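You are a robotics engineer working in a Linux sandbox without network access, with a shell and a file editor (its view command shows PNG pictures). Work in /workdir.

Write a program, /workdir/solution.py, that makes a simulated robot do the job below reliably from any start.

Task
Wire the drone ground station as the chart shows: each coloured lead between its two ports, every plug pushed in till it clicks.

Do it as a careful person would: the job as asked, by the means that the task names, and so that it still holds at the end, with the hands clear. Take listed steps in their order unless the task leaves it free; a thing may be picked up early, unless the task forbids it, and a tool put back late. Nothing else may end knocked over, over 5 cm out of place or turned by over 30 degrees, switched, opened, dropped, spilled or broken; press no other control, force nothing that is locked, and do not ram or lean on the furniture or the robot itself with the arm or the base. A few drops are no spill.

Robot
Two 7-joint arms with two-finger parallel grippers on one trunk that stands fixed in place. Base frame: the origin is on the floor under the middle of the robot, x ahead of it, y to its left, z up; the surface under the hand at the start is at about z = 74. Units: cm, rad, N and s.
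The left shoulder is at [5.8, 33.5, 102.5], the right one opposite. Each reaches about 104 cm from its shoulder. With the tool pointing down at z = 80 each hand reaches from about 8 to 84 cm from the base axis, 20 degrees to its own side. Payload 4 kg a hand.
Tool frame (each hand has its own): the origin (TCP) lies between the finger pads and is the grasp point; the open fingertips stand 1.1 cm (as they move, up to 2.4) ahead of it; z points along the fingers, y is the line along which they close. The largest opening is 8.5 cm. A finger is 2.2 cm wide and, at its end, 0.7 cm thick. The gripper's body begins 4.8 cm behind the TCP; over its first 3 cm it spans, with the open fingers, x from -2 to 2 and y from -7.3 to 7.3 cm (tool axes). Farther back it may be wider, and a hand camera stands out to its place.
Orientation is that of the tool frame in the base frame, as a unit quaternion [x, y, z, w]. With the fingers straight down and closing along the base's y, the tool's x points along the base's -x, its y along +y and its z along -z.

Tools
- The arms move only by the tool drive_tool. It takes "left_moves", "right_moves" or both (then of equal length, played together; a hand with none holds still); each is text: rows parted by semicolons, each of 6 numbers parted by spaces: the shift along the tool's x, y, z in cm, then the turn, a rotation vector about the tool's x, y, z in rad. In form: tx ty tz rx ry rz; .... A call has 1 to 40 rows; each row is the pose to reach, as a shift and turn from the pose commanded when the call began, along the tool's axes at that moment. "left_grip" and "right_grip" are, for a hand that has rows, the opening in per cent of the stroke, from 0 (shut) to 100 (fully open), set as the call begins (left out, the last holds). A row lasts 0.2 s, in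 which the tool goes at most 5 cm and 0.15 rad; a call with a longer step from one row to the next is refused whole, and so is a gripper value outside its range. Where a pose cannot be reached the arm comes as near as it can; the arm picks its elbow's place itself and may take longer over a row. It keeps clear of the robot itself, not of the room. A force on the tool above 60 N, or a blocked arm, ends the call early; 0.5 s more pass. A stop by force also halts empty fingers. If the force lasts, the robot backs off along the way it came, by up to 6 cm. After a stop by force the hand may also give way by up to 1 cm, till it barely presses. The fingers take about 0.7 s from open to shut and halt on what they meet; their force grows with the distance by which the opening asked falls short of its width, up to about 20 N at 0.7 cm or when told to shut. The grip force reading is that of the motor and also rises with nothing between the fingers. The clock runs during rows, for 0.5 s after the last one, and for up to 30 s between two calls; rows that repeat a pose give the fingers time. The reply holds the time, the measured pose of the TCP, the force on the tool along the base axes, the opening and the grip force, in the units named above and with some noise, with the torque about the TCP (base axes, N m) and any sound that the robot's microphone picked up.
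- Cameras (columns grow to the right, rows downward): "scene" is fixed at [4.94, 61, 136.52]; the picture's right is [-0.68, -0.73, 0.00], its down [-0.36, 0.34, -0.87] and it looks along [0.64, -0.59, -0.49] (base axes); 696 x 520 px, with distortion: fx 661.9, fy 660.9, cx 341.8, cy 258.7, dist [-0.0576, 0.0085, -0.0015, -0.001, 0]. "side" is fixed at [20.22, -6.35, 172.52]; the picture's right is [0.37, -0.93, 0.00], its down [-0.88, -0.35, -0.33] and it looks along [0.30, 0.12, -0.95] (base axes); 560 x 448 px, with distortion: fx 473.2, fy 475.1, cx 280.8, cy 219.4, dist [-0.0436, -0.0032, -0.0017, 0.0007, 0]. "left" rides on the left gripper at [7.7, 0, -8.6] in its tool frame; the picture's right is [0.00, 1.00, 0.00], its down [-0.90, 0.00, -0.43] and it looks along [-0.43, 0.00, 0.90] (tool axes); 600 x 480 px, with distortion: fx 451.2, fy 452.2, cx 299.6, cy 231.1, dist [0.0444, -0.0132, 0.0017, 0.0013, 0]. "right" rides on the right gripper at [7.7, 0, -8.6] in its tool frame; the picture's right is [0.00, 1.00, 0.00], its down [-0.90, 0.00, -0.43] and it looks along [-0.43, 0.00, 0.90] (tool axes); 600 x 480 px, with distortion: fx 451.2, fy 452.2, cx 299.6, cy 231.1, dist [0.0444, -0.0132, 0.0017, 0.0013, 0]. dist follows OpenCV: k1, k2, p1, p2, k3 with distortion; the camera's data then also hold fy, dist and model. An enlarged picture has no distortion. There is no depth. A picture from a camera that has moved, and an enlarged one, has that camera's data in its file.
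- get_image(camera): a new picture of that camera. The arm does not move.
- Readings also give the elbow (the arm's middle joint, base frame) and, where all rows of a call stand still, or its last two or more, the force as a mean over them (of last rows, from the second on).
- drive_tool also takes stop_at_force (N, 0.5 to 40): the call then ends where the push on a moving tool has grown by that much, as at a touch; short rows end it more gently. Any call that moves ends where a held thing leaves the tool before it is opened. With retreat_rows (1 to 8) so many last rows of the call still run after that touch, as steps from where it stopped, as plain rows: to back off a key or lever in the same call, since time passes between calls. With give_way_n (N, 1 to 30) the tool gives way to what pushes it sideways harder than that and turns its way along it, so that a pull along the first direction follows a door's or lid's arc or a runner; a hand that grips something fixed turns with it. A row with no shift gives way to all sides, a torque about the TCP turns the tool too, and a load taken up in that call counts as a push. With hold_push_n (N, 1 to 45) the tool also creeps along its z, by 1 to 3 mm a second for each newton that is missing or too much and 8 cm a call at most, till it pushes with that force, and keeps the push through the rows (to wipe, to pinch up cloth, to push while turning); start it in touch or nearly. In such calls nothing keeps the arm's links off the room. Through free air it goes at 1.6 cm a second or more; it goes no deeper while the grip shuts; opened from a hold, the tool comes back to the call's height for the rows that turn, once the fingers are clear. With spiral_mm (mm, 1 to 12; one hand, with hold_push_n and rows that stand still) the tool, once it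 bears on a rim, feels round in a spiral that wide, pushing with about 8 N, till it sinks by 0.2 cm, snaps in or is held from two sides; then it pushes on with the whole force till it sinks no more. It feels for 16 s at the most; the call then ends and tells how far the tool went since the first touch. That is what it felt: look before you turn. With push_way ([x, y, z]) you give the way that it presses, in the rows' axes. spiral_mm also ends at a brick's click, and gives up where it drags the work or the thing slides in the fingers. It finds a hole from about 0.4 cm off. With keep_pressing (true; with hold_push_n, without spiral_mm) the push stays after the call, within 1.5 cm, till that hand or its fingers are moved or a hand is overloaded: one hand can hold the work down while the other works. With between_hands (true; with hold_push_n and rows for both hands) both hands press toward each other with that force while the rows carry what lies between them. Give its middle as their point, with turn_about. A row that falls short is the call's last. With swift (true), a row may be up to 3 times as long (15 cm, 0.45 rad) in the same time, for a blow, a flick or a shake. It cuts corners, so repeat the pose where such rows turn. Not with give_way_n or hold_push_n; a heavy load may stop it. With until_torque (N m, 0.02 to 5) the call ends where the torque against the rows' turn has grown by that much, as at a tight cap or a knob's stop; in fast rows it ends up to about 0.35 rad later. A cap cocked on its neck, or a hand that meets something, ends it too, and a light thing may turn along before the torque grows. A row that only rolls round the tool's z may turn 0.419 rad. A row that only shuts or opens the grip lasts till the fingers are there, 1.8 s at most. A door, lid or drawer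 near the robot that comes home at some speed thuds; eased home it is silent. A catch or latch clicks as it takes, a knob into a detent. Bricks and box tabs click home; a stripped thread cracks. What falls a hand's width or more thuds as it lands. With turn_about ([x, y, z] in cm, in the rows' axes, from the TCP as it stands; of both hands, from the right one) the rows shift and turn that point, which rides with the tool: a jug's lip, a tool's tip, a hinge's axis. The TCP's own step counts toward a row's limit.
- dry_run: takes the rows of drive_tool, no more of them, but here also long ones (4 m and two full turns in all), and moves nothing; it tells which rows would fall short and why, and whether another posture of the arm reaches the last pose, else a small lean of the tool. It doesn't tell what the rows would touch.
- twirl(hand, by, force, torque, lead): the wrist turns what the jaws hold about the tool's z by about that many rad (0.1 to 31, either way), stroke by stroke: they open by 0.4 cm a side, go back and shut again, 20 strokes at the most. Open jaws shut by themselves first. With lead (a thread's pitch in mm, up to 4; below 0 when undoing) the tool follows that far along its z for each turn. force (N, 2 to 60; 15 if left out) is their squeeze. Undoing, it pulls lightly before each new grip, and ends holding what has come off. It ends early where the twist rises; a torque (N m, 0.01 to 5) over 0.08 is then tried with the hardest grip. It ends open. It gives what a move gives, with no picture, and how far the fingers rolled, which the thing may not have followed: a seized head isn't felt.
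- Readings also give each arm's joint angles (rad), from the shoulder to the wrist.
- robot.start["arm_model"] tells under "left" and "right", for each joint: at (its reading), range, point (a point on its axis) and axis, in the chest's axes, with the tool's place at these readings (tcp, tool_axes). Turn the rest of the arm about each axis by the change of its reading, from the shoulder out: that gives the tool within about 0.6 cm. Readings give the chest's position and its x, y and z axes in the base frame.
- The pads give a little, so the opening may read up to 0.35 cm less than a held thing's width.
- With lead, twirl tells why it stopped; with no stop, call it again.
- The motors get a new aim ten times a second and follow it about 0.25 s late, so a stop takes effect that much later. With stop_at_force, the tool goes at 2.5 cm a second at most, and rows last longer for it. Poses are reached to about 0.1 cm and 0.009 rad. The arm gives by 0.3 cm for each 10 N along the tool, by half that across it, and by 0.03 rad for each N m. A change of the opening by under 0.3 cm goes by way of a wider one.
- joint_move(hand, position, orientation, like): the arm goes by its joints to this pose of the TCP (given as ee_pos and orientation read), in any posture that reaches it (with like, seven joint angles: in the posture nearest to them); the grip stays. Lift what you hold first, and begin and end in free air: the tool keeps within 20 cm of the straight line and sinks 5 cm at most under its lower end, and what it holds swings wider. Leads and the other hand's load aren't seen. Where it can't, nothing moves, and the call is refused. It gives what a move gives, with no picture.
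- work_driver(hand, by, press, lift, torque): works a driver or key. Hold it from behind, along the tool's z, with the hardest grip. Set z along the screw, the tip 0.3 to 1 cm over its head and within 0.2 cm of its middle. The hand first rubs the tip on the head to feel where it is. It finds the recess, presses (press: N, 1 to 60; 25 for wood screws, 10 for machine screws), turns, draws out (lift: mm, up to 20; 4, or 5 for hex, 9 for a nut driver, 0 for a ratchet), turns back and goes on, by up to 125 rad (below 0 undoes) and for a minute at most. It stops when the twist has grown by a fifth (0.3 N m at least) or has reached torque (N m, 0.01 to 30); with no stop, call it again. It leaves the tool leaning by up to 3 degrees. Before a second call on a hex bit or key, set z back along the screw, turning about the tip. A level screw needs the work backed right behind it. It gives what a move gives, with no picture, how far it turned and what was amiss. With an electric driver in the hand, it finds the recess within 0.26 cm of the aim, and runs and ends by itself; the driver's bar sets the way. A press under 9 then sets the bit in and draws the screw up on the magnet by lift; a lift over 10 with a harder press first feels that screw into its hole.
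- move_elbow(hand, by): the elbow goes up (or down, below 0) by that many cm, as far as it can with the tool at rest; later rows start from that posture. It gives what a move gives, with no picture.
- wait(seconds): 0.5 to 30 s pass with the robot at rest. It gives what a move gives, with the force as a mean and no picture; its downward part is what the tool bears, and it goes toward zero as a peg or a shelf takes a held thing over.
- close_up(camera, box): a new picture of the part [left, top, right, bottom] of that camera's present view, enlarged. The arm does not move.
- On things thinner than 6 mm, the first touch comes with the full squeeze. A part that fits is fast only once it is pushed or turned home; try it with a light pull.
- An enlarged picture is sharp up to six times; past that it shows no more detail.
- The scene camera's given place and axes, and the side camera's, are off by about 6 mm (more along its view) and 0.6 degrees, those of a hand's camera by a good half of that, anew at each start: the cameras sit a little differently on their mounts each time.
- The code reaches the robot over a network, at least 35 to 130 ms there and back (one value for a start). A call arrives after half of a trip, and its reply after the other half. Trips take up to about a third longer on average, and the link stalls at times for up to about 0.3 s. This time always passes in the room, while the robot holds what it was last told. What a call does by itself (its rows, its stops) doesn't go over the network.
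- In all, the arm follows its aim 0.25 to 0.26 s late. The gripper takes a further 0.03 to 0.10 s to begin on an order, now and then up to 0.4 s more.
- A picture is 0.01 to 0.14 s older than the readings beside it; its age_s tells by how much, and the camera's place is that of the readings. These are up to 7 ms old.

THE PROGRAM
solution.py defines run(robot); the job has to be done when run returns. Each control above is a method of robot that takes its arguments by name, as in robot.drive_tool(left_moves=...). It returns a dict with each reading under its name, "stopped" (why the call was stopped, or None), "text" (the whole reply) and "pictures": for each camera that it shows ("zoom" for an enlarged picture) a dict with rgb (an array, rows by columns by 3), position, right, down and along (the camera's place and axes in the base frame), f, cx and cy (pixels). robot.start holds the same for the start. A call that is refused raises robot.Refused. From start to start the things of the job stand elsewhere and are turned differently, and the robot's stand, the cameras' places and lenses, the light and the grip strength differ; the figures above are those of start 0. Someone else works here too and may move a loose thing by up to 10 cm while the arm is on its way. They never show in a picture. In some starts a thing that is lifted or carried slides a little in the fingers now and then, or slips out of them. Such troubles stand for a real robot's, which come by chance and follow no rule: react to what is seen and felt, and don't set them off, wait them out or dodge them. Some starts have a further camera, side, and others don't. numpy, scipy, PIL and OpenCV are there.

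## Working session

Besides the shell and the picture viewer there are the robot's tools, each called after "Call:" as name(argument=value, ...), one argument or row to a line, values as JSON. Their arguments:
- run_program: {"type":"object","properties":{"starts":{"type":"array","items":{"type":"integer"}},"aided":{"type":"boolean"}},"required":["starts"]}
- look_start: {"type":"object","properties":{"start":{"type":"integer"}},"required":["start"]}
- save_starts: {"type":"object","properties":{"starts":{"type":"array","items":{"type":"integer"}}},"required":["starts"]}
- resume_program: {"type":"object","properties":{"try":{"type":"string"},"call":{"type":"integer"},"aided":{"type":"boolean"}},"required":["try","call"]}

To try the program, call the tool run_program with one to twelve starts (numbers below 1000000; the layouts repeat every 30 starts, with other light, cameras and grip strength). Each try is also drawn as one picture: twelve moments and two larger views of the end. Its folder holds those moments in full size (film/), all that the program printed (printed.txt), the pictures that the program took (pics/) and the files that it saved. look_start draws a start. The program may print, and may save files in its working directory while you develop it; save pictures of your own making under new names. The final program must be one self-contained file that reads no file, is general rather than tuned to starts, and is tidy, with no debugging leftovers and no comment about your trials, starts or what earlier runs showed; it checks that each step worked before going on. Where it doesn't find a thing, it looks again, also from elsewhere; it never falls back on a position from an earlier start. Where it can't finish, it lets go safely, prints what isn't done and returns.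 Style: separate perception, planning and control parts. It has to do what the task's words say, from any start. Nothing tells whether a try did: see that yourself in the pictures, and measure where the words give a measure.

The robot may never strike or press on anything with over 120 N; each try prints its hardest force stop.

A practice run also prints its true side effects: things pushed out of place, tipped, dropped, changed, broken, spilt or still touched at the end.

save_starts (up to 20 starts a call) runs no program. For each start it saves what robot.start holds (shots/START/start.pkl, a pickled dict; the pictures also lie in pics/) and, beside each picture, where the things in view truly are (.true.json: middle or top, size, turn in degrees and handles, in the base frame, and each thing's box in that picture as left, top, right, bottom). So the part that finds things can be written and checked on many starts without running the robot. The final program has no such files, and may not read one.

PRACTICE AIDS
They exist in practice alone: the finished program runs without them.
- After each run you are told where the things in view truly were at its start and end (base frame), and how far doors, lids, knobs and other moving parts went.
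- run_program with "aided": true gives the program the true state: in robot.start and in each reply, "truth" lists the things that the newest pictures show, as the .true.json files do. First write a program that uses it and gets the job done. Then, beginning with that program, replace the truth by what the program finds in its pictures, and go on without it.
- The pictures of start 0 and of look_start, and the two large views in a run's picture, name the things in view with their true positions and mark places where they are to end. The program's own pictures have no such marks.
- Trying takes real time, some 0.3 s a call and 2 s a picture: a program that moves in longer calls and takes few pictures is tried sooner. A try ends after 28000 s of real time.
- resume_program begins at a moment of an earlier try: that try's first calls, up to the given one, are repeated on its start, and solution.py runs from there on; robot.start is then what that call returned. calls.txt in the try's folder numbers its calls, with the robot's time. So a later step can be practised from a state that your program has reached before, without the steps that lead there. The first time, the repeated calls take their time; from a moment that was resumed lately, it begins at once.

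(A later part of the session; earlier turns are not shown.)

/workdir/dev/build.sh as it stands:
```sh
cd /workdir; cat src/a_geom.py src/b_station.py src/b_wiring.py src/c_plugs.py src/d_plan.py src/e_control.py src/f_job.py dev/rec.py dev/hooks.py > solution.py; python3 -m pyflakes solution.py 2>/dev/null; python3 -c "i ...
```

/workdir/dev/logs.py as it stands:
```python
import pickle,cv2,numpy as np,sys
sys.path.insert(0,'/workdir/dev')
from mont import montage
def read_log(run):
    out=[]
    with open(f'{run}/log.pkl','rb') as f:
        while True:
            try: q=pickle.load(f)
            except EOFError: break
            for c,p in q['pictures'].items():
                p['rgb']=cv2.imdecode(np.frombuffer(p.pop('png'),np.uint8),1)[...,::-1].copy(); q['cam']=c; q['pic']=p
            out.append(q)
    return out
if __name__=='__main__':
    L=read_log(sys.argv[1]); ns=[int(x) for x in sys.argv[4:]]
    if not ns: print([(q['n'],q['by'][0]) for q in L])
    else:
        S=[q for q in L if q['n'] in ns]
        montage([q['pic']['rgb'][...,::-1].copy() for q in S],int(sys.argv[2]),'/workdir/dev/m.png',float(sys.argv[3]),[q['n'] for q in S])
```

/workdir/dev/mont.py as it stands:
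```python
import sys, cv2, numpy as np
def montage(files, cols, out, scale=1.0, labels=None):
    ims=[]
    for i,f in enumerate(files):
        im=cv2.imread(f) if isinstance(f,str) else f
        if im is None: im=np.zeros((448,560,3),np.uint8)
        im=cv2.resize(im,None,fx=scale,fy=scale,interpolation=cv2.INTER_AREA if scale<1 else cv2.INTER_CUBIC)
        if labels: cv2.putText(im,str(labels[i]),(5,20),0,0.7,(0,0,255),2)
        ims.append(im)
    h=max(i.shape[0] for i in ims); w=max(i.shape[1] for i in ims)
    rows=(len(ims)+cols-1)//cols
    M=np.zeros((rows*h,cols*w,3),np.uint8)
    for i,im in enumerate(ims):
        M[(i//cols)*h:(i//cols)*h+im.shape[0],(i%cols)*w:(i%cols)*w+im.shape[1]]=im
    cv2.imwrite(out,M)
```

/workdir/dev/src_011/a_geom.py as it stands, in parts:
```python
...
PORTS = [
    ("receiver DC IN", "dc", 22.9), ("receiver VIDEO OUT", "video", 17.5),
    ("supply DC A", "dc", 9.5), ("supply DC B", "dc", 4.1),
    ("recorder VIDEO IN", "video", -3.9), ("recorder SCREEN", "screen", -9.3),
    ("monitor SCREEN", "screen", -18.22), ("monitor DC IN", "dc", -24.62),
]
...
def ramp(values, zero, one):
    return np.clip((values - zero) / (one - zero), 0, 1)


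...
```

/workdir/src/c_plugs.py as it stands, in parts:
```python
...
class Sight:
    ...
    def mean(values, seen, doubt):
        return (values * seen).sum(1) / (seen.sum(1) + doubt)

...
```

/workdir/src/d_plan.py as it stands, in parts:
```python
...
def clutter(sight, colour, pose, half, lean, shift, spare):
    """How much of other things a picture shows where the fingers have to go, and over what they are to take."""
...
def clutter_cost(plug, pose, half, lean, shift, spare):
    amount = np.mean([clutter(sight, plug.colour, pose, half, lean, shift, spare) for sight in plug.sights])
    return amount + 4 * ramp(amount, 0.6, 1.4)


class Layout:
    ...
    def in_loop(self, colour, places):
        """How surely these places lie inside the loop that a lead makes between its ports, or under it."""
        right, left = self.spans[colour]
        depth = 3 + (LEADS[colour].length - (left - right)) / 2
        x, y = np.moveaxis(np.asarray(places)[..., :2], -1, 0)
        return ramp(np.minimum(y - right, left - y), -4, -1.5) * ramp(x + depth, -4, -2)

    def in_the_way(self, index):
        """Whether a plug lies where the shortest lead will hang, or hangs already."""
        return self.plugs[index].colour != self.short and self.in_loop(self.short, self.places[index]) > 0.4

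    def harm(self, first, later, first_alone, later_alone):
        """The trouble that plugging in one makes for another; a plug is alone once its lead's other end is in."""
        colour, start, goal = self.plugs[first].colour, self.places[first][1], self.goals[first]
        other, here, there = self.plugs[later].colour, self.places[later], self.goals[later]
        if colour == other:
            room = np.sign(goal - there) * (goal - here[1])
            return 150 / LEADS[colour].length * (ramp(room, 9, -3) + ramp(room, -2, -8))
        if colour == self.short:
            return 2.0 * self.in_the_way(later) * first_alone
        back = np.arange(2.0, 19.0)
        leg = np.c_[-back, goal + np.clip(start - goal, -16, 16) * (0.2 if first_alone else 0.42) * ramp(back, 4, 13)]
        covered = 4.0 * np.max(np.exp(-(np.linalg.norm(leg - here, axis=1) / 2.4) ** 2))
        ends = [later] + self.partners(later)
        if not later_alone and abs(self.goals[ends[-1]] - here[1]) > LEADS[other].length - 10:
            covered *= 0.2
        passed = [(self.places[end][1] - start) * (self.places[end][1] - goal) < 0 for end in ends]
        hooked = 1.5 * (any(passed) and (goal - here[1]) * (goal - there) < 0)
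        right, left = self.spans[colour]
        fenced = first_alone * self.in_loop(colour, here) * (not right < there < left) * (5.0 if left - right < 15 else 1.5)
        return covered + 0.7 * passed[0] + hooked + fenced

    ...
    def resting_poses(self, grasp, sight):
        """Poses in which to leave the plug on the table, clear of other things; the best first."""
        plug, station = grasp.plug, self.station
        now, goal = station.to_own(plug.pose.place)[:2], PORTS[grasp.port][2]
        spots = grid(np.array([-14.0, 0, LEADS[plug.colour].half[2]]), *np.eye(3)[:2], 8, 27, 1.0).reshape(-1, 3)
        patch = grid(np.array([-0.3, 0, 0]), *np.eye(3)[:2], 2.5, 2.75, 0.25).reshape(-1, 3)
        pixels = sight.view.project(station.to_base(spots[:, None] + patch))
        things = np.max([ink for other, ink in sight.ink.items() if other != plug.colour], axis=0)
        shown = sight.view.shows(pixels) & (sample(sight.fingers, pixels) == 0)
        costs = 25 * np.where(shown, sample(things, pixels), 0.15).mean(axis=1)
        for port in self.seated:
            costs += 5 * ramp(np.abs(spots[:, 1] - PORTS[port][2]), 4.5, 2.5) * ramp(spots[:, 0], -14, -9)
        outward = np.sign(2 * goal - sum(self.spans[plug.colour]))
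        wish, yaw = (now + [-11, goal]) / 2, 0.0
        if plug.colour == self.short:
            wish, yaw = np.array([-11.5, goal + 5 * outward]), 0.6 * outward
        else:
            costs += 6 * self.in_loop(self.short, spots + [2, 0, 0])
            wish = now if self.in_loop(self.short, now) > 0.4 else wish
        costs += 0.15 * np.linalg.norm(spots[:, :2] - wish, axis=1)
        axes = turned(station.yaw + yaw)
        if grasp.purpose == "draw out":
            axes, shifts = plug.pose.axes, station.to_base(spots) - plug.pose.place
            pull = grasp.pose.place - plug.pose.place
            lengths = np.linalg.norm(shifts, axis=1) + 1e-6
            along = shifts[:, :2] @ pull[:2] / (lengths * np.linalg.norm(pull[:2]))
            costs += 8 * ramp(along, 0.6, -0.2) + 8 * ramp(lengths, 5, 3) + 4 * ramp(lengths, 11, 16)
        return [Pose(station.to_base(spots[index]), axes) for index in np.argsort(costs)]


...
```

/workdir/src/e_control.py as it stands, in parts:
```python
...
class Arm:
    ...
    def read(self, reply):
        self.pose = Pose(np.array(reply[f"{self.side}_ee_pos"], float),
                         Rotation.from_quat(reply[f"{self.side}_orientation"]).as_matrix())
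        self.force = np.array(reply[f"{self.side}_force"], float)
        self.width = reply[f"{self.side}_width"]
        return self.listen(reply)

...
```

```bash
cd /workdir && cat src/c_plugs.py; cat dev/rec.py dev/hooks.py dev/ord.py dev/t9.py dev/sl.sh dev/surv.py
```

```text
# ---------------------------------------------------------------- perception: leads and plugs

def fingertip(opening):
    """How far the fingertips stand ahead of the TCP at this opening."""
    return np.interp(opening, [0, 1.4, 2.1, 3.4, 6.0, 8.5], [2.4, 2.39, 2.36, 2.28, 1.9, 1.1])


def finger_blocks(opening):
    """The pads and the links of both fingers, as (low, high) corners in the tool frame."""
    tip, half = fingertip(opening), opening / 2
    right = [([-1.1, half, tip - 3.8], [1.1, half + 0.75, tip]),
             ([-0.8, half + 0.7, tip - 3.8], [0.8, half + 1.5, tip - 0.3]),
             ([-2.0, half + 0.3, -5.5], [2.0, half + 2.9, tip - 4.3])]
    return right + [([low[0], -high[1], low[2]], [high[0], -low[1], high[2]]) for low, high in right]


class Sight:
    """A hand camera's view, read for the leads: how much each pixel looks like each lead, and what is hidden."""

    def __init__(self, view, station, opening):
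        self.view, self.station = view, station
        self.tool = view.given.carry(CAMERA.inverse())
        self.fingers = view.cover([self.tool.place + box_corners(*block) @ self.tool.axes.T
                                   for block in finger_blocks(opening)])
        self.boxes = view.cover(station.box_solids())
        smooth = cv2.GaussianBlur(view.rgb.astype(np.float32), (0, 0), 0.6)
        floor = view.project(grid(station.to_base([-14, 0, 0]), station.left, station.inward, 28, 13, 0.4))
        seen = view.shows(floor) & (sample(self.fingers | self.boxes, floor) == 0)
        table = np.median(sample(smooth, floor)[seen] if seen.sum() > 50 else smooth.reshape(-1, 3), axis=0)
        relative = (smooth + 4) / (table + 4)
        red, green, blue = np.moveaxis(np.log(relative), -1, 0)
        light, warm = (red + green + blue) / 3, red - blue
        hue = (green - blue) / np.maximum(warm, 0.1)
        vivid = ramp(warm, 0.5, 0.9) * ramp(red, -1.3, -0.9)
        self.ink = {
            "red": vivid * ramp(hue, 0.42, 0.3),
            "yellow": vivid * ramp(hue, 0.6, 0.68),
            "white": ramp(light + 1.5 * warm, 0.25, 0.6) * ramp(light, -0.7, -0.4) * ramp(warm, 0.8, 0.55),
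            "black": ramp(1.5 * np.minimum(warm, 0.2) - light, 0.4, 0.9) * (1 - vivid),
        }
        self.bare = np.maximum(ramp(warm, 0.18, 0.08) * ramp(light, -1.3, -1.0), vivid * ramp(np.abs(hue - 0.5), 0.1, 0.2))
        self.off_table = self.beyond((np.abs(warm) < 0.1) & (np.abs(light + 0.2) < 0.5))
        self.tone = {"red": relative @ np.float32([1, -1, 0]), "yellow": relative @ np.float32([0.5, 0.5, -1]),
                     "white": 2.5 * np.minimum(warm, 0.6) + 0.4 * light, "black": relative @ np.float32([0, -0.5, -0.5])}

    def beyond(self, plain):
        """Mask of all that lies outside the table top, whose plain parts are given."""
        patches, _ = ndimage.label(ndimage.binary_opening(plain & ((self.fingers | self.boxes) == 0), np.ones((7, 7))))
        sizes = np.bincount(patches.ravel())
        points = np.argwhere((patches > 0) & (sizes[patches] > 0.01 * plain.size))[:, ::-1]
        mask = np.ones(plain.shape, np.uint8)
        return cv2.fillConvexPoly(mask, cv2.convexHull(points.astype(np.int32)), 0) if len(points) else mask

    def under_others(self, colour):
        """How much each pixel shows a bright lead of another colour, which may lie over this one."""
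        return 0.8 * np.max([self.ink[other] for other in ("red", "yellow", "white") if other != colour], axis=0)


EDGES = [(axis, one, two) for axis in range(3) for one in (-1, 1) for two in (-1, 1)]


def outline(kind, eyes, count):
    """The outline of a plug's body as seen from each of `eyes`, all in the plug's own frame.

    Returns points and outward normals (eyes, points, 3), and weights that are zero where a point
    is not on the outline or where the pin or the cable stands behind it.
    """
    core = kind.half - ROUNDING
    points, normals, weights = [], [], []
    for axis, one, two in EDGES:
        first, second = (axis + 1) % 3, (axis + 2) % 3
        along, outward = np.eye(3)[axis], one * np.eye(3)[first] + two * np.eye(3)[second]
        line = outward * core + np.linspace(-0.85, 0.85, count)[:, None] * core[axis] * along
        normal = np.cross(along, outward * core - eyes)
        normal *= np.sign(normal @ outward)[:, None] / (np.linalg.norm(normal, axis=1, keepdims=True) + 1e-9)
        shown = (one * eyes[:, first] > core[first]) != (two * eyes[:, second] > core[second])
        toward = eyes / np.linalg.norm(eyes, axis=1, keepdims=True)
        length = core[axis] * np.sqrt(np.maximum(1 - toward[:, axis] ** 2, 0))
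        points.append(line + ROUNDING * normal[:, None])
        normals.append(np.repeat(normal[:, None], count, 1))
        weights.append(np.repeat((shown * length)[:, None], count, 1))
    points, normals, weights = (np.concatenate(part, 1) for part in (points, normals, weights))
    rays = points + 0.15 * normals - eyes[:, None]
    rays /= np.linalg.norm(rays, axis=2, keepdims=True)
    stubs = [([-BODY_HALF - back, 0, 0], 0.48) for back in (0.3, 0.8, 1.3, 1.9)]
    stubs += [([BODY_HALF + share * kind.pin, side * max(kind.half[1] - 0.6, 0), 0], 0.3)
              for share in (0.4, 0.8) for side in (-1, 0, 1)]
    for middle, radius in stubs:
        offset = np.array(middle) - eyes
        weights = weights * ((offset ** 2).sum(1)[:, None] - np.einsum("epk,ek->ep", rays, offset) ** 2 > radius ** 2)
    return points, normals, weights


def plug_scores(sight, colour, places, axes, hidden):
    """For many poses, how well the picture shows a plug of this colour there: about 1 if it does."""
    view, ink = sight.view, sight.ink[colour]
    points, normals, weights = outline(LEADS[colour], np.einsum("ekj,ek->ej", axes, view.position - places), 5)

    def read(local):
        pixels = view.project(places[:, None] + np.broadcast_to(local, (len(places),) + local.shape[-2:]) @ axes.mT)
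        return sample(ink, pixels), (1 - sample(hidden, pixels)) * view.shows(pixels)

    def mean(values, seen, doubt):
        return (values * seen).sum(1) / (seen.sum(1) + doubt)

    (inner, inner_seen), (outer, outer_seen) = read(points - 0.2 * normals), read(points + 0.25 * normals)
    if colour != "black":
        outer_seen = np.maximum(outer_seen, 1 - outer)
    edge = mean(inner - outer, weights * inner_seen * outer_seen, 1.5)
    body = mean(*read(grid(np.zeros(3), *np.eye(3)[:2], 1.0, 0.4, 0.4).reshape(-1, 3)), 1.0)
    tail = np.array([[BODY_HALF + back, 0, 0] for back in (0.9, 1.3, 1.7, 2.1)])
    return 0.55 * edge + 0.3 * body + 0.15 * (mean(*read(-tail), 0.5) - mean(*read(tail + [0.6, 0, 0]), 0.5))


def fit_plug(sight, colour, guess, hidden):
    """The pose on the table, near `guess`, whose outline lies on the picture's edges."""
    view, values = sight.view, np.zeros(3)
    scale = view.focal[0] / np.linalg.norm(guess.place - view.position)

    def pose_at(trial):
        return guess.carry(Pose(np.array([trial[0], trial[1], 0.0]), turned(0.5 * trial[2])))

    for reach in (0.45, 0.25, 0.12):
        pose = pose_at(values)
        points, normals, weights = (part[0] for part in outline(
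            LEADS[colour], ((view.position - pose.place) @ pose.axes)[None], 10))
        points, normals, weights = points[weights > 0], normals[weights > 0], weights[weights > 0]
        pixels = view.project(pose.place + points @ pose.axes.T)
        ways = view.project(pose.place + (points + 0.1 * normals) @ pose.axes.T) - pixels
        ways /= np.linalg.norm(ways, axis=1, keepdims=True)
        offsets = np.arange(-np.ceil(reach * scale) - 4, np.ceil(reach * scale) + 4.1, 0.5)
        probes = pixels[:, None] + offsets[:, None] * ways[:, None]
        tone, ink = sample(sight.tone[colour], probes), sample(sight.ink[colour], probes)
        seen = (1 - sample(hidden, probes)) * view.shows(probes)
        drop = (tone[:, 3:-7] + tone[:, 4:-6] - tone[:, 6:-4] - tone[:, 7:-3]) / 2
        gate = ink[:, :-10] * seen[:, :-10] * (seen[:, 10:] if colour == "black" else 1.05 - ink[:, 10:])
        best = np.argmax(drop * gate, axis=1)
        rows = np.arange(len(best))
        near = np.abs(np.arange(drop.shape[1]) - best[:, None]) <= 4
        heft = np.maximum(drop - 0.5 * drop[rows, best][:, None], 0) * near + 1e-9
        found = pixels + ways * ((heft * offsets[5:-5]).sum(1) / heft.sum(1))[:, None]
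        trust = np.sqrt(weights * ramp((drop * gate)[rows, best], 0.04, 0.15)) / 2.0

        def residuals(trial):
            moved = pose_at(trial)
            misses = ((view.project(moved.place + points @ moved.axes.T) - found) * ways).sum(1)
            return np.r_[trust * misses / (1 + (misses / (0.3 * reach * scale + 0.5)) ** 2) ** 0.25 / 0.3, trial]

        values = least_squares(residuals, values, max_nfev=12).x
    return pose_at(values)


@dataclass
class Plug:
    colour: str
    pose: Pose
    score: float
    sights: tuple = ()
    cable: np.ndarray = None

    @property
    def heading(self):
        return np.arctan2(self.pose.axes[1, 0], self.pose.axes[0, 0])


def seated_pose(station, port, gap=0.0):
    """Pose of a plug whose body stands `gap` before the front of its port."""
    return Pose(station.ports[port] - (BODY_HALF + gap) * station.inward, station.axes)


def body_corners(colour, pose, margin=0.0):
    half = LEADS[colour].half + margin
    return pose.place + box_corners(-half - [0.8, 0, 0], half) @ pose.axes.T


SLIDING = np.array([0.2, 0.5, 0.3])


def trace_cable(sight, colour, pose, hidden):
    """The first hand's length of the cable behind a plug.

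    Returns rows of (x, y, z, heading, how clearly a thin line of its colour shows), and that clarity near the plug.
    """
    spot = pose.place - BOOT_END * pose.axes[:, 0] - 0.3 * UP
    heading = np.arctan2(-pose.axes[1, 0], -pose.axes[0, 0])
    points, shown = [], []
    for _ in range(18):
        bends = np.linspace(-0.6, 0.6, 13)
        ahead = np.c_[np.cos(heading + bends), np.sin(heading + bends), 0 * bends][:, None]
        ray = spot + np.array([0.4, 0.8, 1.2, 1.6])[:, None] * ahead
        pixels = [sight.view.project(ray + side * np.cross(UP, ahead)) for side in (0, -0.7, 0.7)]
        middle, one, other = (sample(sight.ink[colour], part) for part in pixels)
        seen = (1 - sample(hidden, pixels[0])) * sight.view.shows(pixels[0])
        line = (np.maximum(middle - np.maximum(one, other), 0) * seen).mean(axis=1)
        best = np.argmax(line - 0.5 * bends ** 2)
        spot, heading = ray[best, 1], heading + bends[best]
        points.append([*spot, heading, line[best]])
        shown.append(seen[best].mean())
    points = np.array(points)
    return points, points[:7, 4].sum() / (sum(shown[:7]) + 0.5)


def judge_plug(sight, colour, pose, hidden):
    """The plug that fits near this pose, scored by its outline, by its cable and by the bare table round it."""
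    for _ in range(2):
        pose = fit_plug(sight, colour, pose, hidden)
    cable, clear = trace_cable(sight, colour, pose, hidden)
    ring = sight.view.project(pose.place + np.array([turned(yaw) @ [2.4, 0, -0.5] for yaw in np.arange(0, 6.2, 0.2)]))[None]
    shown = sight.view.shows(ring) & (sample(sight.fingers | sight.boxes, ring) == 0)
    on_table = (np.sum(sample(sight.bare, ring) * shown) + 1) / (shown.sum() + 1)
    before_boxes = sight.station.to_own(pose.place)[0] < -0.4
    score = plug_scores(sight, colour, pose.place[None], pose.axes[None], hidden)[0]
    return Plug(colour, pose, score * ramp(clear, 0.05, 0.5) * ramp(on_table, 0.3, 0.6) * before_boxes, (sight,), cable)


def lying_plug_near(sight, colour, spot, reach, yaws, hidden):
    """The plug that best fits the picture within `reach` of a spot on the table, at one of these headings."""
    spots = grid(spot, *np.eye(3)[:2], reach, reach, 0.3).reshape(-1, 3)
    turns = np.array([turned(yaw) for yaw in yaws])
    places, axes = np.repeat(spots, len(turns), 0), np.tile(turns, (len(spots), 1, 1))
    scores = plug_scores(sight, colour, places, axes, hidden)
    best = np.argmax(scores)
    other_way = np.argmax(scores - 9 * (axes[:, :, 0] @ axes[best, :, 0] > 0))
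    plugs = [judge_plug(sight, colour, Pose(places[index], axes[index]), hidden) for index in {best, other_way}]
    return max(plugs, key=lambda plug: plug.score)


def unseen_mask(sight, seated):
    """Pixels in which no loose plug can show. `seated` maps ports to the colours of the plugs in them."""
    plugged = [body_corners(colour, seated_pose(sight.station, port), 0.15) for port, colour in seated.items()]
    return (sight.fingers | sight.boxes | sight.off_table | sight.view.cover(plugged)).astype(np.float32)


def find_loose_plugs(sight, colour, seated):
    """The plugs of one colour that lie on the table, the clearest first."""
    station, unseen = sight.station, unseen_mask(sight, seated)
    hidden = np.maximum(unseen, sight.under_others(colour))
    floor = grid(station.to_base([-17, 0, LEADS[colour].half[2]]), station.left, station.inward, 40, 21, 0.1)
    pixels = sight.view.project(floor)
    ink = sample(sight.ink[colour] * (1 - unseen), pixels)
    shown = np.maximum(1 - 0.7 * cv2.GaussianBlur(sample(hidden, pixels), (0, 0), 5.5), 0.6)
    mass, wide = cv2.GaussianBlur(ink, (0, 0), 5.5) / shown, cv2.GaussianBlur(ink, (0, 0), 20)
    tops = np.argwhere((mass == ndimage.maximum_filter(mass, 15)) & (mass > 0.45) & (mass - wide > 0.22))
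    plugs = []
    for row, column in sorted(tops, key=lambda top: (wide - mass)[tuple(top)])[:8]:
        if all(np.linalg.norm(floor[row, column] - plug.pose.place) > 1.5 for plug in plugs):
            found = lying_plug_near(sight, colour, floor[row, column], 0.9, np.arange(24) * np.pi / 12, hidden)
            if found.score > 0.45 and all(found.pose.apart(plug.pose)[0] > 1.2 for plug in plugs):
                plugs.append(found)
    return sorted(plugs, key=lambda plug: -plug.score)


def find_plug_again(sight, plug, seated):
    """The same plug in a new view, or None if it no longer lies where it lay.

    If the two lines of sight meet above the table, the plug rests on something or hangs from its cable.
    """
    hidden = np.maximum(unseen_mask(sight, seated), sight.under_others(plug.colour))
    level = np.r_[plug.pose.place[:2], sight.station.table_z + LEADS[plug.colour].half[2]]
    first = plug.sights[0].view
    before = first.on_plane(first.project(plug.pose.place), level)
    found = lying_plug_near(sight, plug.colour, level, 1.5, plug.heading + np.linspace(-0.3, 0.3, 5), hidden)
    if found.score < 0.45:
        return None
    old, new = (way / way[2] for way in (first.position - before, sight.view.position - found.pose.place))
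    apart = before - found.pose.place
    height = apart @ (new - old) / max((new - old) @ (new - old), 0.2)
    if height > 0.35 and np.linalg.norm(apart - height * (new - old)) < 0.5:
        found.pose = found.pose.shifted(height * new)
    found.sights = (plug.sights[0], sight)
    return found


def gap_at_port(sight, colour, port):
    """How far the plug in a port stands out from its seat: infinite if there is none, None if this view can't tell."""
    if find_port(sight.view, sight.station, port, 0.3) is not None:
        return np.inf
    hidden = np.maximum(sight.fingers, sight.under_others(colour))
    gaps = np.arange(-0.3, 1.6, 0.05)
    places = np.array([seated_pose(sight.station, port, gap).place for gap in gaps])
    pixels = sight.view.project(places[None, 6:30])
    in_view = np.mean(sight.view.shows(pixels, 15) * (1 - sample(hidden, pixels))) > 0.8
    if colour == "black":
        hidden = np.maximum(hidden, sight.boxes)
    scores = plug_scores(sight, colour, places, np.tile(sight.station.axes, (len(gaps), 1, 1)), hidden)
    DBG.append((port, round(float(scores.max()), 2), round(float(gaps[np.argmax(scores)]), 2), bool(in_view)))
    if not in_view or 0.2 < scores.max() < 0.45:
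        return None
    return gaps[np.argmax(scores)] if scores.max() > 0.2 else np.inf


def find_held_plug(sight, colour, usual):
    """The plug between the fingers, with its pose in the tool frame; `usual` is where it was last known to be.

    The pads leave it free only to slide and to pitch, which the camera sees as three steps along its
    picture's middle: the end of the boot, and the rear and the front of the body. Places in that
    plane are complex numbers here, along the plug plus i times upward.
    """
    half, frame = LEADS[colour].half, sight.tool.carry(usual)
    eye = (sight.view.position - frame.place) @ frame.axes @ [1, 0, 1j]
    core = (box_corners(ROUNDING - half, half - ROUNDING) @ [1, 0, 1j])[[0, 1, 4, 5]]
    offsets = np.arange(-4.5, 3.5, 0.02)

    def steps_at(along, up, pitch):
        """How far from the usual middle, across the line of sight, the three steps show."""
        def across(points):
            placed = (along + 1j * up)[..., None] + points * np.exp(-1j * pitch)[..., None]
            return abs(eye) * np.angle(1 - placed / eye)
        body, boot = across(core), across(np.array([-0.15j, 0.15j]) - BOOT_END)
        return np.array([boot.min(axis=-1), body.min(axis=-1) - ROUNDING, body.max(axis=-1) + ROUNDING])

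    def evidence(inner, outer, farther, sign):
        """How sharply the plug's colour ends at each offset, in a strip on both sides of its middle."""
        line = eye * (1 - (1 + farther / abs(eye)) * np.exp(1j * offsets / abs(eye)))
        sides = np.outer([-1, 1], np.linspace(inner, outer, 4)).ravel()
        points = np.stack(np.broadcast_arrays(line.real[:, None], sides, line.imag[:, None]), -1)
        tone = sample(sight.tone[colour], sight.view.project(frame.place + points @ frame.axes.T)).mean(axis=1)
        return np.maximum(-sign * ndimage.gaussian_filter1d(tone, 2.5, order=1) * 8, 0)

    drops = [evidence(0.25, 0.3, -1.5, -1), evidence(0.44, half[1] - 0.13, -0.4, -1), evidence(0.0, half[1] - 0.25, 0.4, 1)]
    trials = np.array(np.meshgrid(np.arange(-0.8, 0.81, 0.1), np.arange(-1.4, 1.0, 0.04), np.arange(-1.1, 0.6, 0.04))).reshape(3, -1)
    clear = np.array([np.interp(step, offsets, drop / (drop + 0.2)) for step, drop in zip(steps_at(*trials), drops)])
    best = np.argmax([0.6, 1.0, 1.0] @ clear - 0.12 * np.linalg.norm(trials.T / SLIDING, axis=1))
    hefts = [np.maximum(drop - 0.5 * np.interp(step, offsets, drop), 0) * (np.abs(offsets - step) < 0.12) + 1e-9
             for step, drop in zip(steps_at(*trials[:, best]), drops)]
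    seen = np.array([heft @ offsets / heft.sum() for heft in hefts])
    trust = ramp(clear[:, best], 0.1, 0.4) / [0.05, 0.03, 0.03]
    along, up, pitch = least_squares(
        lambda values: np.r_[trust * (steps_at(*values) - seen), values / SLIDING], trials[:, best]).x
    return Plug(colour, usual.carry(Pose(np.array([along, 0, up]), turned(0, pitch))), clear[1:, best].min())

import pickle as _pk, time as _t, os as _os
class Rec:
    """dev only: logs calls, keeps replies with pictures"""
    def __init__(s,robot):
        s._r=robot; s.start=robot.start; s.Refused=robot.Refused; s.n=0; s.t0=_t.time(); s.log=[]; s.f=open('trace.txt','w'); s.tag=''; s.last=robot.start
    def __getattr__(s,name):
        fn=getattr(s._r,name)
        def call(**kw):
            s.n+=1
            try: r=fn(**kw)
            except s.Refused as e:
                print(s.n,name,'REFUSED',e,file=s.f,flush=True); raise
            side='left' if any(k.startswith('left') for k in kw) or kw.get('camera')=='left' or kw.get('hand')=='left' else 'right'
            extra=[l[:170] for l in r['text'].split('\n') if not l.startswith(('left_','right_','chest','clock','left joints','right joints','taken'))]
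            opt={k:(np.round(v,2).tolist() if not isinstance(v,str) else v) for k,v in kw.items() if not k.endswith('_moves')}
            if side+'_ee_pos' in r:
                print(s.n,f"[{_t.time()-s.t0:.0f}]",r['clock'],name[:5],side[0],opt,r[side+'_ee_pos'],'F',r[side+'_force'],'w',r[side+'_width'],'j',np.round(r[side+'_joint angles'],1).tolist(),extra,file=s.f,flush=True)
                s.last=r
            else: print(s.n,name,side[0],extra,file=s.f,flush=True)
            if r.get('pictures'):
                q={k:v for k,v in r.items() if k not in('pictures','text')}
                q['pictures']={c:{**{k:v for k,v in p.items() if k!='rgb'},'png':cv2.imencode('.png',p['rgb'][...,::-1])[1].tobytes()} for c,p in r['pictures'].items()}
                import inspect
                q['n']=s.n; q['by']=[f.function for f in inspect.stack()[1:5]]
                with open('log.pkl','ab') as f: _pk.dump(q,f)
            return r
        return call


DBG=[]; _R=[]
def dev_robot(robot):
    _R.append(Rec(robot)); return _R[0]
def log(*a):
    r=_R[0]
    with open('log.txt','a') as f: print(f"#{r.n} t={r.last.get('clock',0):.0f}",*a,file=f)
def dump(job):
    st=job.station
    _pk.dump((st.origin,st.yaw,st.ports,{s:a.mount for s,a in job.arms.items()}),open('calib.pkl','wb'))
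def describe_plug(job,p):
    o=job.station.to_own(p.pose.place)
    return f"{p.colour[0]} {o[0]:.1f},{o[1]:.1f},{np.degrees(p.heading):.0f} s{p.score:.2f}"+(f" z{o[2]:.1f}" if o[2]>0.8 else "")
def describe(job,g):
    return f"{describe_plug(job,g.plug)} ->{g.port} {g.side} {g.style} {g.purpose.replace('plug in','').upper()} cost {g.cost:.2f} cl {[round(float(clutter(s,g.plug.colour,g.plug.pose,LEADS[g.plug.colour].half,*((g.style) if g.purpose!='draw out' else (0.2,-0.15)),1.2)),1) for s in g.plug.sights]}"
exec(open('dev/lib.py').read())
W=['red','yellow','red','black','yellow','white','white','black']; NM=['rL','yL','rR','bL','yR','wL','wR','bR']
for k in range(30):
    T={}; bat=[]
    for f in glob.glob(f'shots/{k}/pics/*.true.json'):
        J=json.load(open(f)); J=J if isinstance(J,list) else J.get('things',J)
        for t in J:
            c=t.get('centre',t.get('middle',[0]*3))
            if t['name'].endswith('plug'): T[(t['name'],tuple(np.round(c,1)))]=t
            if t['name']=='battery cell': bat.append(c)
    if len(T)<8 or not bat: print(k,'incomplete',len(T)); continue
    bat=np.array(bat); st=Station(np.array([bat[:,0].min()+14.1,bat[:,1].max()+37.5,74]),0.0)
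    pl=[Plug(n.split()[0],Pose(np.array(c),np.eye(3)),1) for n,c in T]; seated={}; out=[]
    while pl:
        L=Layout(st,W,seated,pl); oc=L.order_costs(); i=min(range(len(pl)),key=lambda j:(round(oc[j],1),[7,1,2,6,5,4,3,0].index(L.ports[j])))
        if pl[i].colour=='white':
            for j in range(len(pl)):
                if L.in_the_way(j): out.append('('+NM[L.ports[j]]+')'); pl[j].pose=Pose(st.to_base([-19,L.places[j][1],0.7]),np.eye(3))
        if L.ports[i]==6:
            for j in L.partners(i): pl[j].pose=Pose(st.to_base([-11.4,-3.3,0.6]),np.eye(3))
        out.append(NM[L.ports[i]]); seated={**seated,L.ports[i]:pl[i].colour}; pl=pl[:i]+pl[i+1:]
    print(k,st.origin[:2].round(),' '.join(out))
# offline planning on logged survey pictures: t9.py run:n,n
exec(open('dev/lib.py').read())
DBG=[]
W=['red','yellow','red','black','yellow','white','white','black']
for a in sys.argv[1:]:
    run,ns=a.split(':'); st,L=load_run(run)
    for n in map(int,ns.split(',')):
        q=L[n]; s=Sight(q['view'],st,q['w']); T=truth_plugs(q)
        seated={k:c for c,p in T for k in range(8) if np.linalg.norm(seated_pose(st,k).place-p.place)<0.6}
        pl=[p for c in LEADS for p in find_loose_plugs(s,c,seated)[:2-list(seated.values()).count(c)]]
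        t=time.time(); lay=Layout(st,W,seated,pl); G=sorted(lay.grasps(),key=lambda g:g.cost); print(run,n,'t',round(time.time()-t,1),len(G))
        seen=set()
        for g in G:
            k=(id(g.plug),g.purpose)
            if k in seen: continue
            seen.add(k)
            if len(seen)>4: break
            print('   ',g.plug.colour,st.to_own(g.plug.pose.place)[:2].round(1),g.port,g.side,g.purpose,g.style,round(g.cost,2),'rest',st.to_own(lay.resting_poses(g,s)[0].place)[:2].round() if g.purpose!='plug in' else '')
# short log
for r in "$@"; do echo "== $r"; grep -v "survey\|calibration\|picked" runs/$r/log.txt | sed 's/direct //; s/clutter/cl/; s/ t=[0-9]*//' | awk '{k=$2" "$3" "$4" "$6; if(k!=last || $2!="hover")print; last=k}' | cut -c1-200; done
# montage of the first survey view of each round: surv.py cols scale run[:from-to] ...
exec(open('dev/lib.py').read())
ims=[];lab=[]
for a in sys.argv[3:]:
    run,_,rng=a.partition(':'); st,L=load_run(run); lo,hi=map(int,rng.split('-')) if rng else (0,9999); last=None; prev=-9
    for n,q in L.items():
        if 'survey' in q['by'] and 'view' in q:
            first=n-prev>2; prev=n
            if not first or not lo<=n<=hi: continue
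            im=sample(q['view'].rgb[...,::-1].copy(),q['view'].project(grid(st.to_base([-13,0,0.7]),-st.left,-st.inward,32,17,0.125)))
            if last is not None and np.mean(np.abs(im.astype(int)-last).max(axis=2)>60)<0.004: continue
            last=im.astype(int); ims.append(im); lab.append(f'{run[-2:]}:{n}')
montage(ims,int(sys.argv[1]),'dev/m.png',float(sys.argv[2]),lab); print(len(ims))
```

```bash
cd /workdir && sh dev/build.sh && python3 dev/ord.py
```

```text
0 [64.  3.] (yR) (rR) wR wL bL yL rL rR bR yR
1 [64. -2.] yL (yR) (rR) wR wL rL bL rR bR yR
2 [59.  8.] bR yL (yR) (rR) wR wL rR bL rL yR
3 [49. 13.] yL (yR) wR wL bL rL yR rR bR
4 [64. 13.] bR yL rR (yR) wR wL bL rL yR
5 [59.  8.] (yR) (rR) wR wL bL yL rL rR bR yR
6 [64.  8.] bR (yR) (rR) wR wL rR bL yL rL yR
7 [54. -7.] bR rR wR wL bL yL rL yR
8 [54. 13.] yL (yR) (rR) wR wL rL bL rR bR yR
9 incomplete 0
10 [69. -2.] bR rR (yR) wR wL bL yL rL yR
11 [59. -2.] bR yL rR (yR) wR wL bL rL yR
12 [59.  8.] bR rR (yR) wR wL bL yL rL yR
13 [59.  3.] (rR) wR wL bL rL yL rR bR yR
14 [64.  8.] bR yL rR (yR) wR wL bL rL yR
15 [64.  3.] bR rR wR wL bL yL rL yR
16 [54.  8.] bR yL (yR) (rR) wR wL rR bL rL yR
17 [69.  3.] yL (yR) (rR) wR wL rL bL rR bR yR
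18 incomplete 0
19 [59.  8.] bR (yR) (rR) wR wL rR bL yL rL yR
20 [54.  8.] bR yL rR (yR) wR wL bL rL yR
21 incomplete 0
22 [59.  8.] bR yL rR (yR) wR wL bL rL yR
23 [59. 13.] bR yL rR (yR) wR wL bL rL yR
24 [59.  3.] (rR) wR wL rL yL bL rR yR bR
25 [54. -2.] bR yL (yR) (rR) wR wL rR bL rL yR
26 [64. -2.] bR yL (yR) (rR) wR wL rR bL rL yR
27 [54. -7.] bR yL rR (yR) wR wL bL rL yR
28 [64.  8.] yL (yR) (rR) wR wL bL rL rR bR yR
29 [64. -2.] yL (yR) (rR) wR wL bL rL rR bR yR
```

```bash
cd /workdir && python3 dev/surv.py 3 0.8 011_start1 && cat dev/lib.py
```

```text
8
import sys,time,pickle,json,os,glob,re
sys.path.insert(0,'/workdir/dev')
from logs import read_log
from mont import montage
for _f in sorted(glob.glob('/workdir/src/[a-e]*.py')): exec(compile(open(_f).read(),_f,'exec'))
def load_run(run):
    """list of records with .sight etc."""
    run=sorted(glob.glob(f"/workdir/runs/{run}*"))[0]
    o,y,p,m=pickle.load(open(run+'/calib.pkl','rb')); st=Station(o,y,p)
    W={}; w={'l':8.5,'r':8.5}
    for l in open(run+'/trace.txt'):
        g=re.match(r'(\d+) \[\d+\] \S+ \w+ (\w) .* w (\S+) j',l)
        if g: w[g[2]]=float(g[3])
        W[int(l.split()[0])]=dict(w)
    L=read_log(run)
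    for q in L:
        side=q['cam'] if q['cam']!='zoom' else min(('left','right'),key=lambda s:np.linalg.norm([x for x in L if x['cam']==s and x['n']<q['n']][-1]['pic']['position']-q['pic']['position']))
        q['side']=side
        if side in m: q['view']=View(q['pic'],m[side]); q['w']=W[q['n']][side[0]]
    return st,{q['n']:q for q in L}
def truth_plugs(q):
    out=[]
    for t in q.get('truth',[]):
        if t['name'].endswith(' plug'):
            c=t['name'].split()[0]; A=turned(np.radians(t['yaw']+90),np.radians(90-t['tilt']))
            out.append((c,Pose(np.array(t['centre'])-A[:,0]*(0.25 if c=='yellow' else 0),A)))
    return out
def inkpic(s):
    im=np.full(s.view.rgb.shape,(150,110,70),np.float32)
    for k,c in (('black',(0,0,0)),('white',(255,255,255)),('red',(0,0,255)),('yellow',(0,255,255))):
        m=s.ink[k][...,None]; im=im*(1-m)+m*np.array(c)
    im=im.astype(np.uint8)
    for m,c in ((s.fingers,(0,255,0)),(s.boxes,(255,0,255))): cv2.drawContours(im,cv2.findContours(m,cv2.RETR_LIST,cv2.CHAIN_APPROX_NONE)[0],-1,c,1)
    return im
```

View /workdir/dev/m.png

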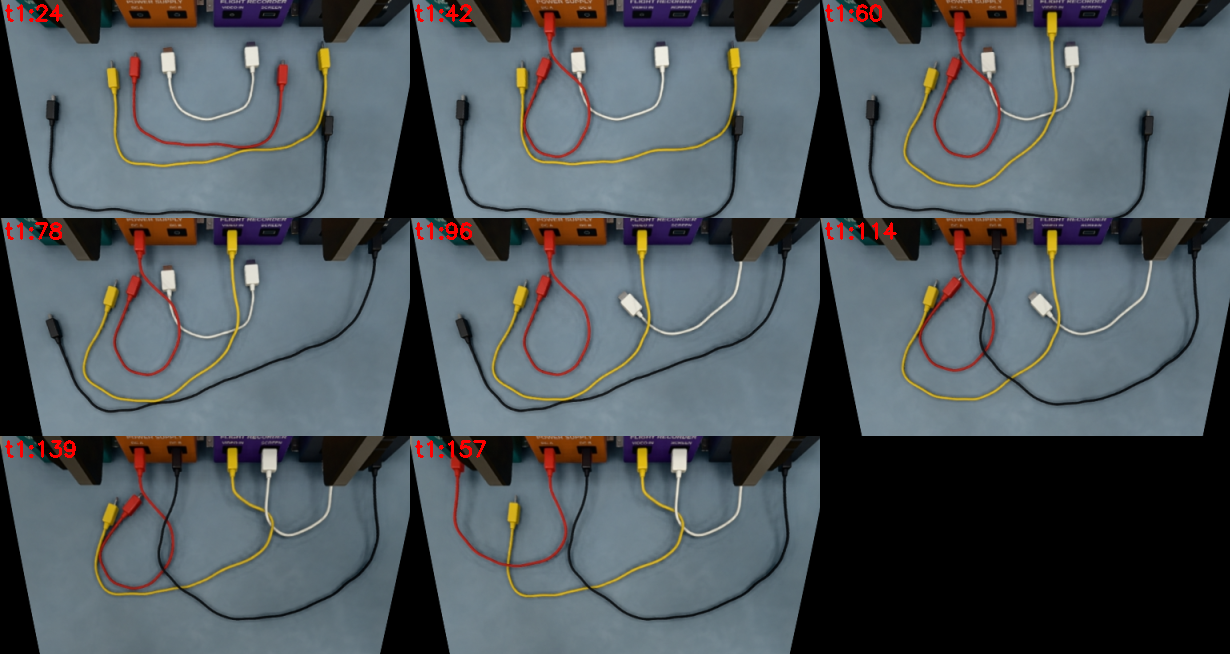

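```bash
cd /workdir && python3 - <<'E'
import re
p='src/d_plan.py'; s=open(p).read()
s=s.replace("return 2.0 * self.in_the_way(later) * first_alone","return 3.0 * self.in_the_way(later) * first_alone")
s=s.replace("covered + 0.7 * passed[0] + hooked + fenced","covered + 0.3 * passed[0] + hooked + fenced")
open(p,'w').write(s)
E
python3 dev/ord.py | cut -d']' -f2 | sort | uniq -c | sort -rn
```

```text
     11  bR rR (yR) wR wL bL yL rL yR
      9  bR rR (yR) wR yL wL bL rL yR
      2  bR rR wR wL bL yL rL yR
      1 9 incomplete 0
      1 21 incomplete 0
      1 18 incomplete 0
      1  yL (yR) wR wL bL rL yR rR bR
      1  rR (yR) wR wL bL yL rL bR yR
      1  bR (yR) (rR) wR yL wL rR bL rL yR
      1  (rR) wR wL rL yL bL rR yR bR
      1  (rR) wR wL bL rL yL rR bR yR
```

```bash
cd /workdir && python3 - <<'E'
p='src/d_plan.py'; s=open(p).read()
s=s.replace("""        fenced = first_alone * self.in_loop(colour, here) * (not right < there < left) * (5.0 if left - right < 15 else 1.5)
""","""        fenced = first_alone * self.in_loop(colour, here) * (0.8 if right < there < left else 5.0 if left - right < 15 else 1.5)
""")
open(p,'w').write(s)
E
python3 dev/ord.py | cut -d']' -f2 | sort | uniq -c | sort -rn; python3 dev/t9.py 011_start10:24,78 011_start7:24,160 011_start4:24
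```

```text
     11  bR rR (yR) wR wL bL yL rL yR
      9  bR rR (yR) wR yL wL bL rL yR
      2  bR rR wR wL bL yL rL yR
      1 9 incomplete 0
      1 21 incomplete 0
      1 18 incomplete 0
      1  yL (yR) wR wL bL rL yR rR bR
      1  rR (yR) wR wL bL yL rL yR bR
      1  bR (yR) (rR) wR yL wL rR bL rL yR
      1  (rR) wR wL rL yL bL rR yR bR
      1  (rR) wR wL bL rL yL rR bR yR
011_start10 24 t 5.0 1243
    red [-10.4 -11.4] 2 left plug in (0.2, -0.15) 0.06 rest 
    black [-13.9 -23.6] 7 right plug in (0.45, -0.15) 0.3 rest 
    yellow [ -6.1 -17.3] 4 right set aside (0.2, -0.15) 1.53 rest [ -7. -23.]
    red [-10.4 -11.4] 2 left set aside (0.2, -0.15) 1.54 rest [-10.  -3.]
011_start10 78 t 3.2 711
    white [-7.9 -7.3] 6 left draw out (0.0, 2) 3.66 rest [-14. -13.]
    black [-9.3 19.1] 3 left plug in (0.2, -0.9) 4.96 rest 
    white [-5.6  5.6] 5 right plug in (0.2, -0.15) 5.2 rest 
    yellow [-6.7 15.8] 1 left plug in (0.2, -0.15) 6.81 rest 
011_start7 24 t 5.2 1389
    red [ -8.1 -11.8] 2 left plug in (0.2, -0.15) 0.1 rest 
    black [ -6.3 -23.4] 7 right plug in (0.35, -0.15) 0.75 rest 
    yellow [-11.1  14.6] 1 left plug in (0.2, -0.55) 1.3 rest 
    red [ -8.1 -11.8] 2 left set aside (0.2, -0.15) 1.33 rest [-14.  -4.]
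011_start7 160 t 0.6 193
    red [-12.   10.7] 0 left plug in (0.2, -0.15) 0.37 rest 
    red [-12.   10.7] 0 left set aside (0.2, -0.15) 3.26 rest [-14.  20.]
    red [-12.   10.7] 0 left draw out (0.0, 6) 4.33 rest [-18.  16.]
011_start4 24 t 5.1 1286
    red [-10.7 -12.9] 2 left plug in (0.2, -0.15) 0.29 rest 
    black [-14.9 -20.4] 7 left plug in (0.45, -0.15) 0.3 rest 
    yellow [-9.2 16.2] 1 left plug in (0.2, -0.15) 0.96 rest 
    red [-8.8 10.1] 0 left plug in (0.2, -0.15) 2.36 rest 
```

```bash
cd /workdir && python3 - <<'E'
p='src/d_plan.py'; s=open(p).read()
s=s.replace("""        fenced = first_alone * self.in_loop(colour, here) * (0.8 if right < there < left else 5.0 if left - right < 15 else 1.5)
        return covered + 0.3 * passed[0] + hooked + fenced
""","""        tight = left - right < 15 and not right < there < left
        fenced = first_alone * self.in_loop(colour, here) * (5.0 * tight + 0.3 + 1.5 * ramp(here[0], -13, -17))
        return covered + 0.3 * passed[0] + hooked + fenced
""")
s=s.replace("""            wish = now if self.in_loop(self.short, now) > 0.4 else wish
""","""            wish[0] = -19 if self.in_loop(self.short, now) > 0.4 else wish[0]
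""")
s=s.replace("""            costs += 6 * self.in_loop(self.short, spots + [2, 0, 0])
""","""            costs += 6 * self.in_loop(self.short, spots + [2, 0, 0]) + 6 * self.in_loop(self.short, spots + [2, -6, 0])
""")
s=s.replace("""        for port in self.seated:
            costs += 5 * ramp(np.abs(spots[:, 1] - PORTS[port][2]), 4.5, 2.5) * ramp(spots[:, 0], -14, -9)
""","""        for port, (_, _, along) in enumerate(PORTS):
            weight = 5 if port in self.seated else 0 if port == grasp.port else 1
            costs += weight * ramp(np.abs(spots[:, 1] - along), 4.5, 2.5) * ramp(spots[:, 0], -14, -9)
""")
s=s.replace("amount = np.mean([clutter(","amount = np.max([clutter(")
open(p,'w').write(s)
E
sed -i 's/st.to_base(\[-19,L.places\[j\]\[1\],0.7\])/st.to_base([-19,(L.places[j][1]+L.goals[j])\/2,0.7])/' dev/ord.py
python3 dev/ord.py | cut -d']' -f2 | sort | uniq -c | sort -rn; python3 dev/t9.py 011_start10:24 011_start1:42 011_start2:42
```

```text
     13  bR rR (yR) wR wL yR bL yL rL
      7  bR rR (yR) wR yL wL yR bL rL
      2  bR rR wR wL yR bL rL yL
      1 9 incomplete 0
      1 21 incomplete 0
      1 18 incomplete 0
      1  rR (yR) wR wL bL yL rL yR bR
      1  bR (yR) (rR) wR yL rR wL yR bL rL
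      1  bR (rR) wR wL bL rL yL rR yR
      1  (yR) wR yL wL bL rL yR rR bR
      1  (rR) wR wL rL yL bL rR yR bR
011_start10 24 t 4.4 1243
    red [-10.4 -11.4] 2 left plug in (0.2, -0.15) 0.06 rest 
    black [-13.9 -23.6] 7 right plug in (0.45, -0.15) 0.3 rest 
    yellow [ -6.1 -17.3] 4 right set aside (0.2, -0.15) 1.53 rest [-22. -14.]
    red [-10.4 -11.4] 2 left set aside (0.2, -0.15) 1.54 rest [-16.   8.]
011_start1 42 t 3.7 971
    yellow [ -5.2 -18.5] 4 right set aside (0.2, -0.15) 0.5 rest [-22. -11.]
    yellow [ -5.2 -18.5] 4 right plug in (0.2, -0.15) 2.05 rest 
    white [-4.9 -7.3] 6 left set aside (0.2, -0.15) 3.0 rest [-14. -23.]
    black [-13.2  23.8] 3 left plug in (0.2, -0.15) 3.23 rest 
011_start2 42 t 3.4 885
    black [-16.7 -20.8] 7 left plug in (0.45, -0.15) 0.33 rest 
    yellow [-11.7 -15.7] 4 left set aside (0.2, -0.15) 0.59 rest [-19. -10.]
    black [-8.8 21.5] 3 left plug in (0.2, -0.15) 0.89 rest 
    yellow [-5.4 16.9] 1 left plug in (0.2, -0.9) 2.73 rest 
```

```bash
cd /workdir && sh dev/build.sh
```

```text
(no output)
```

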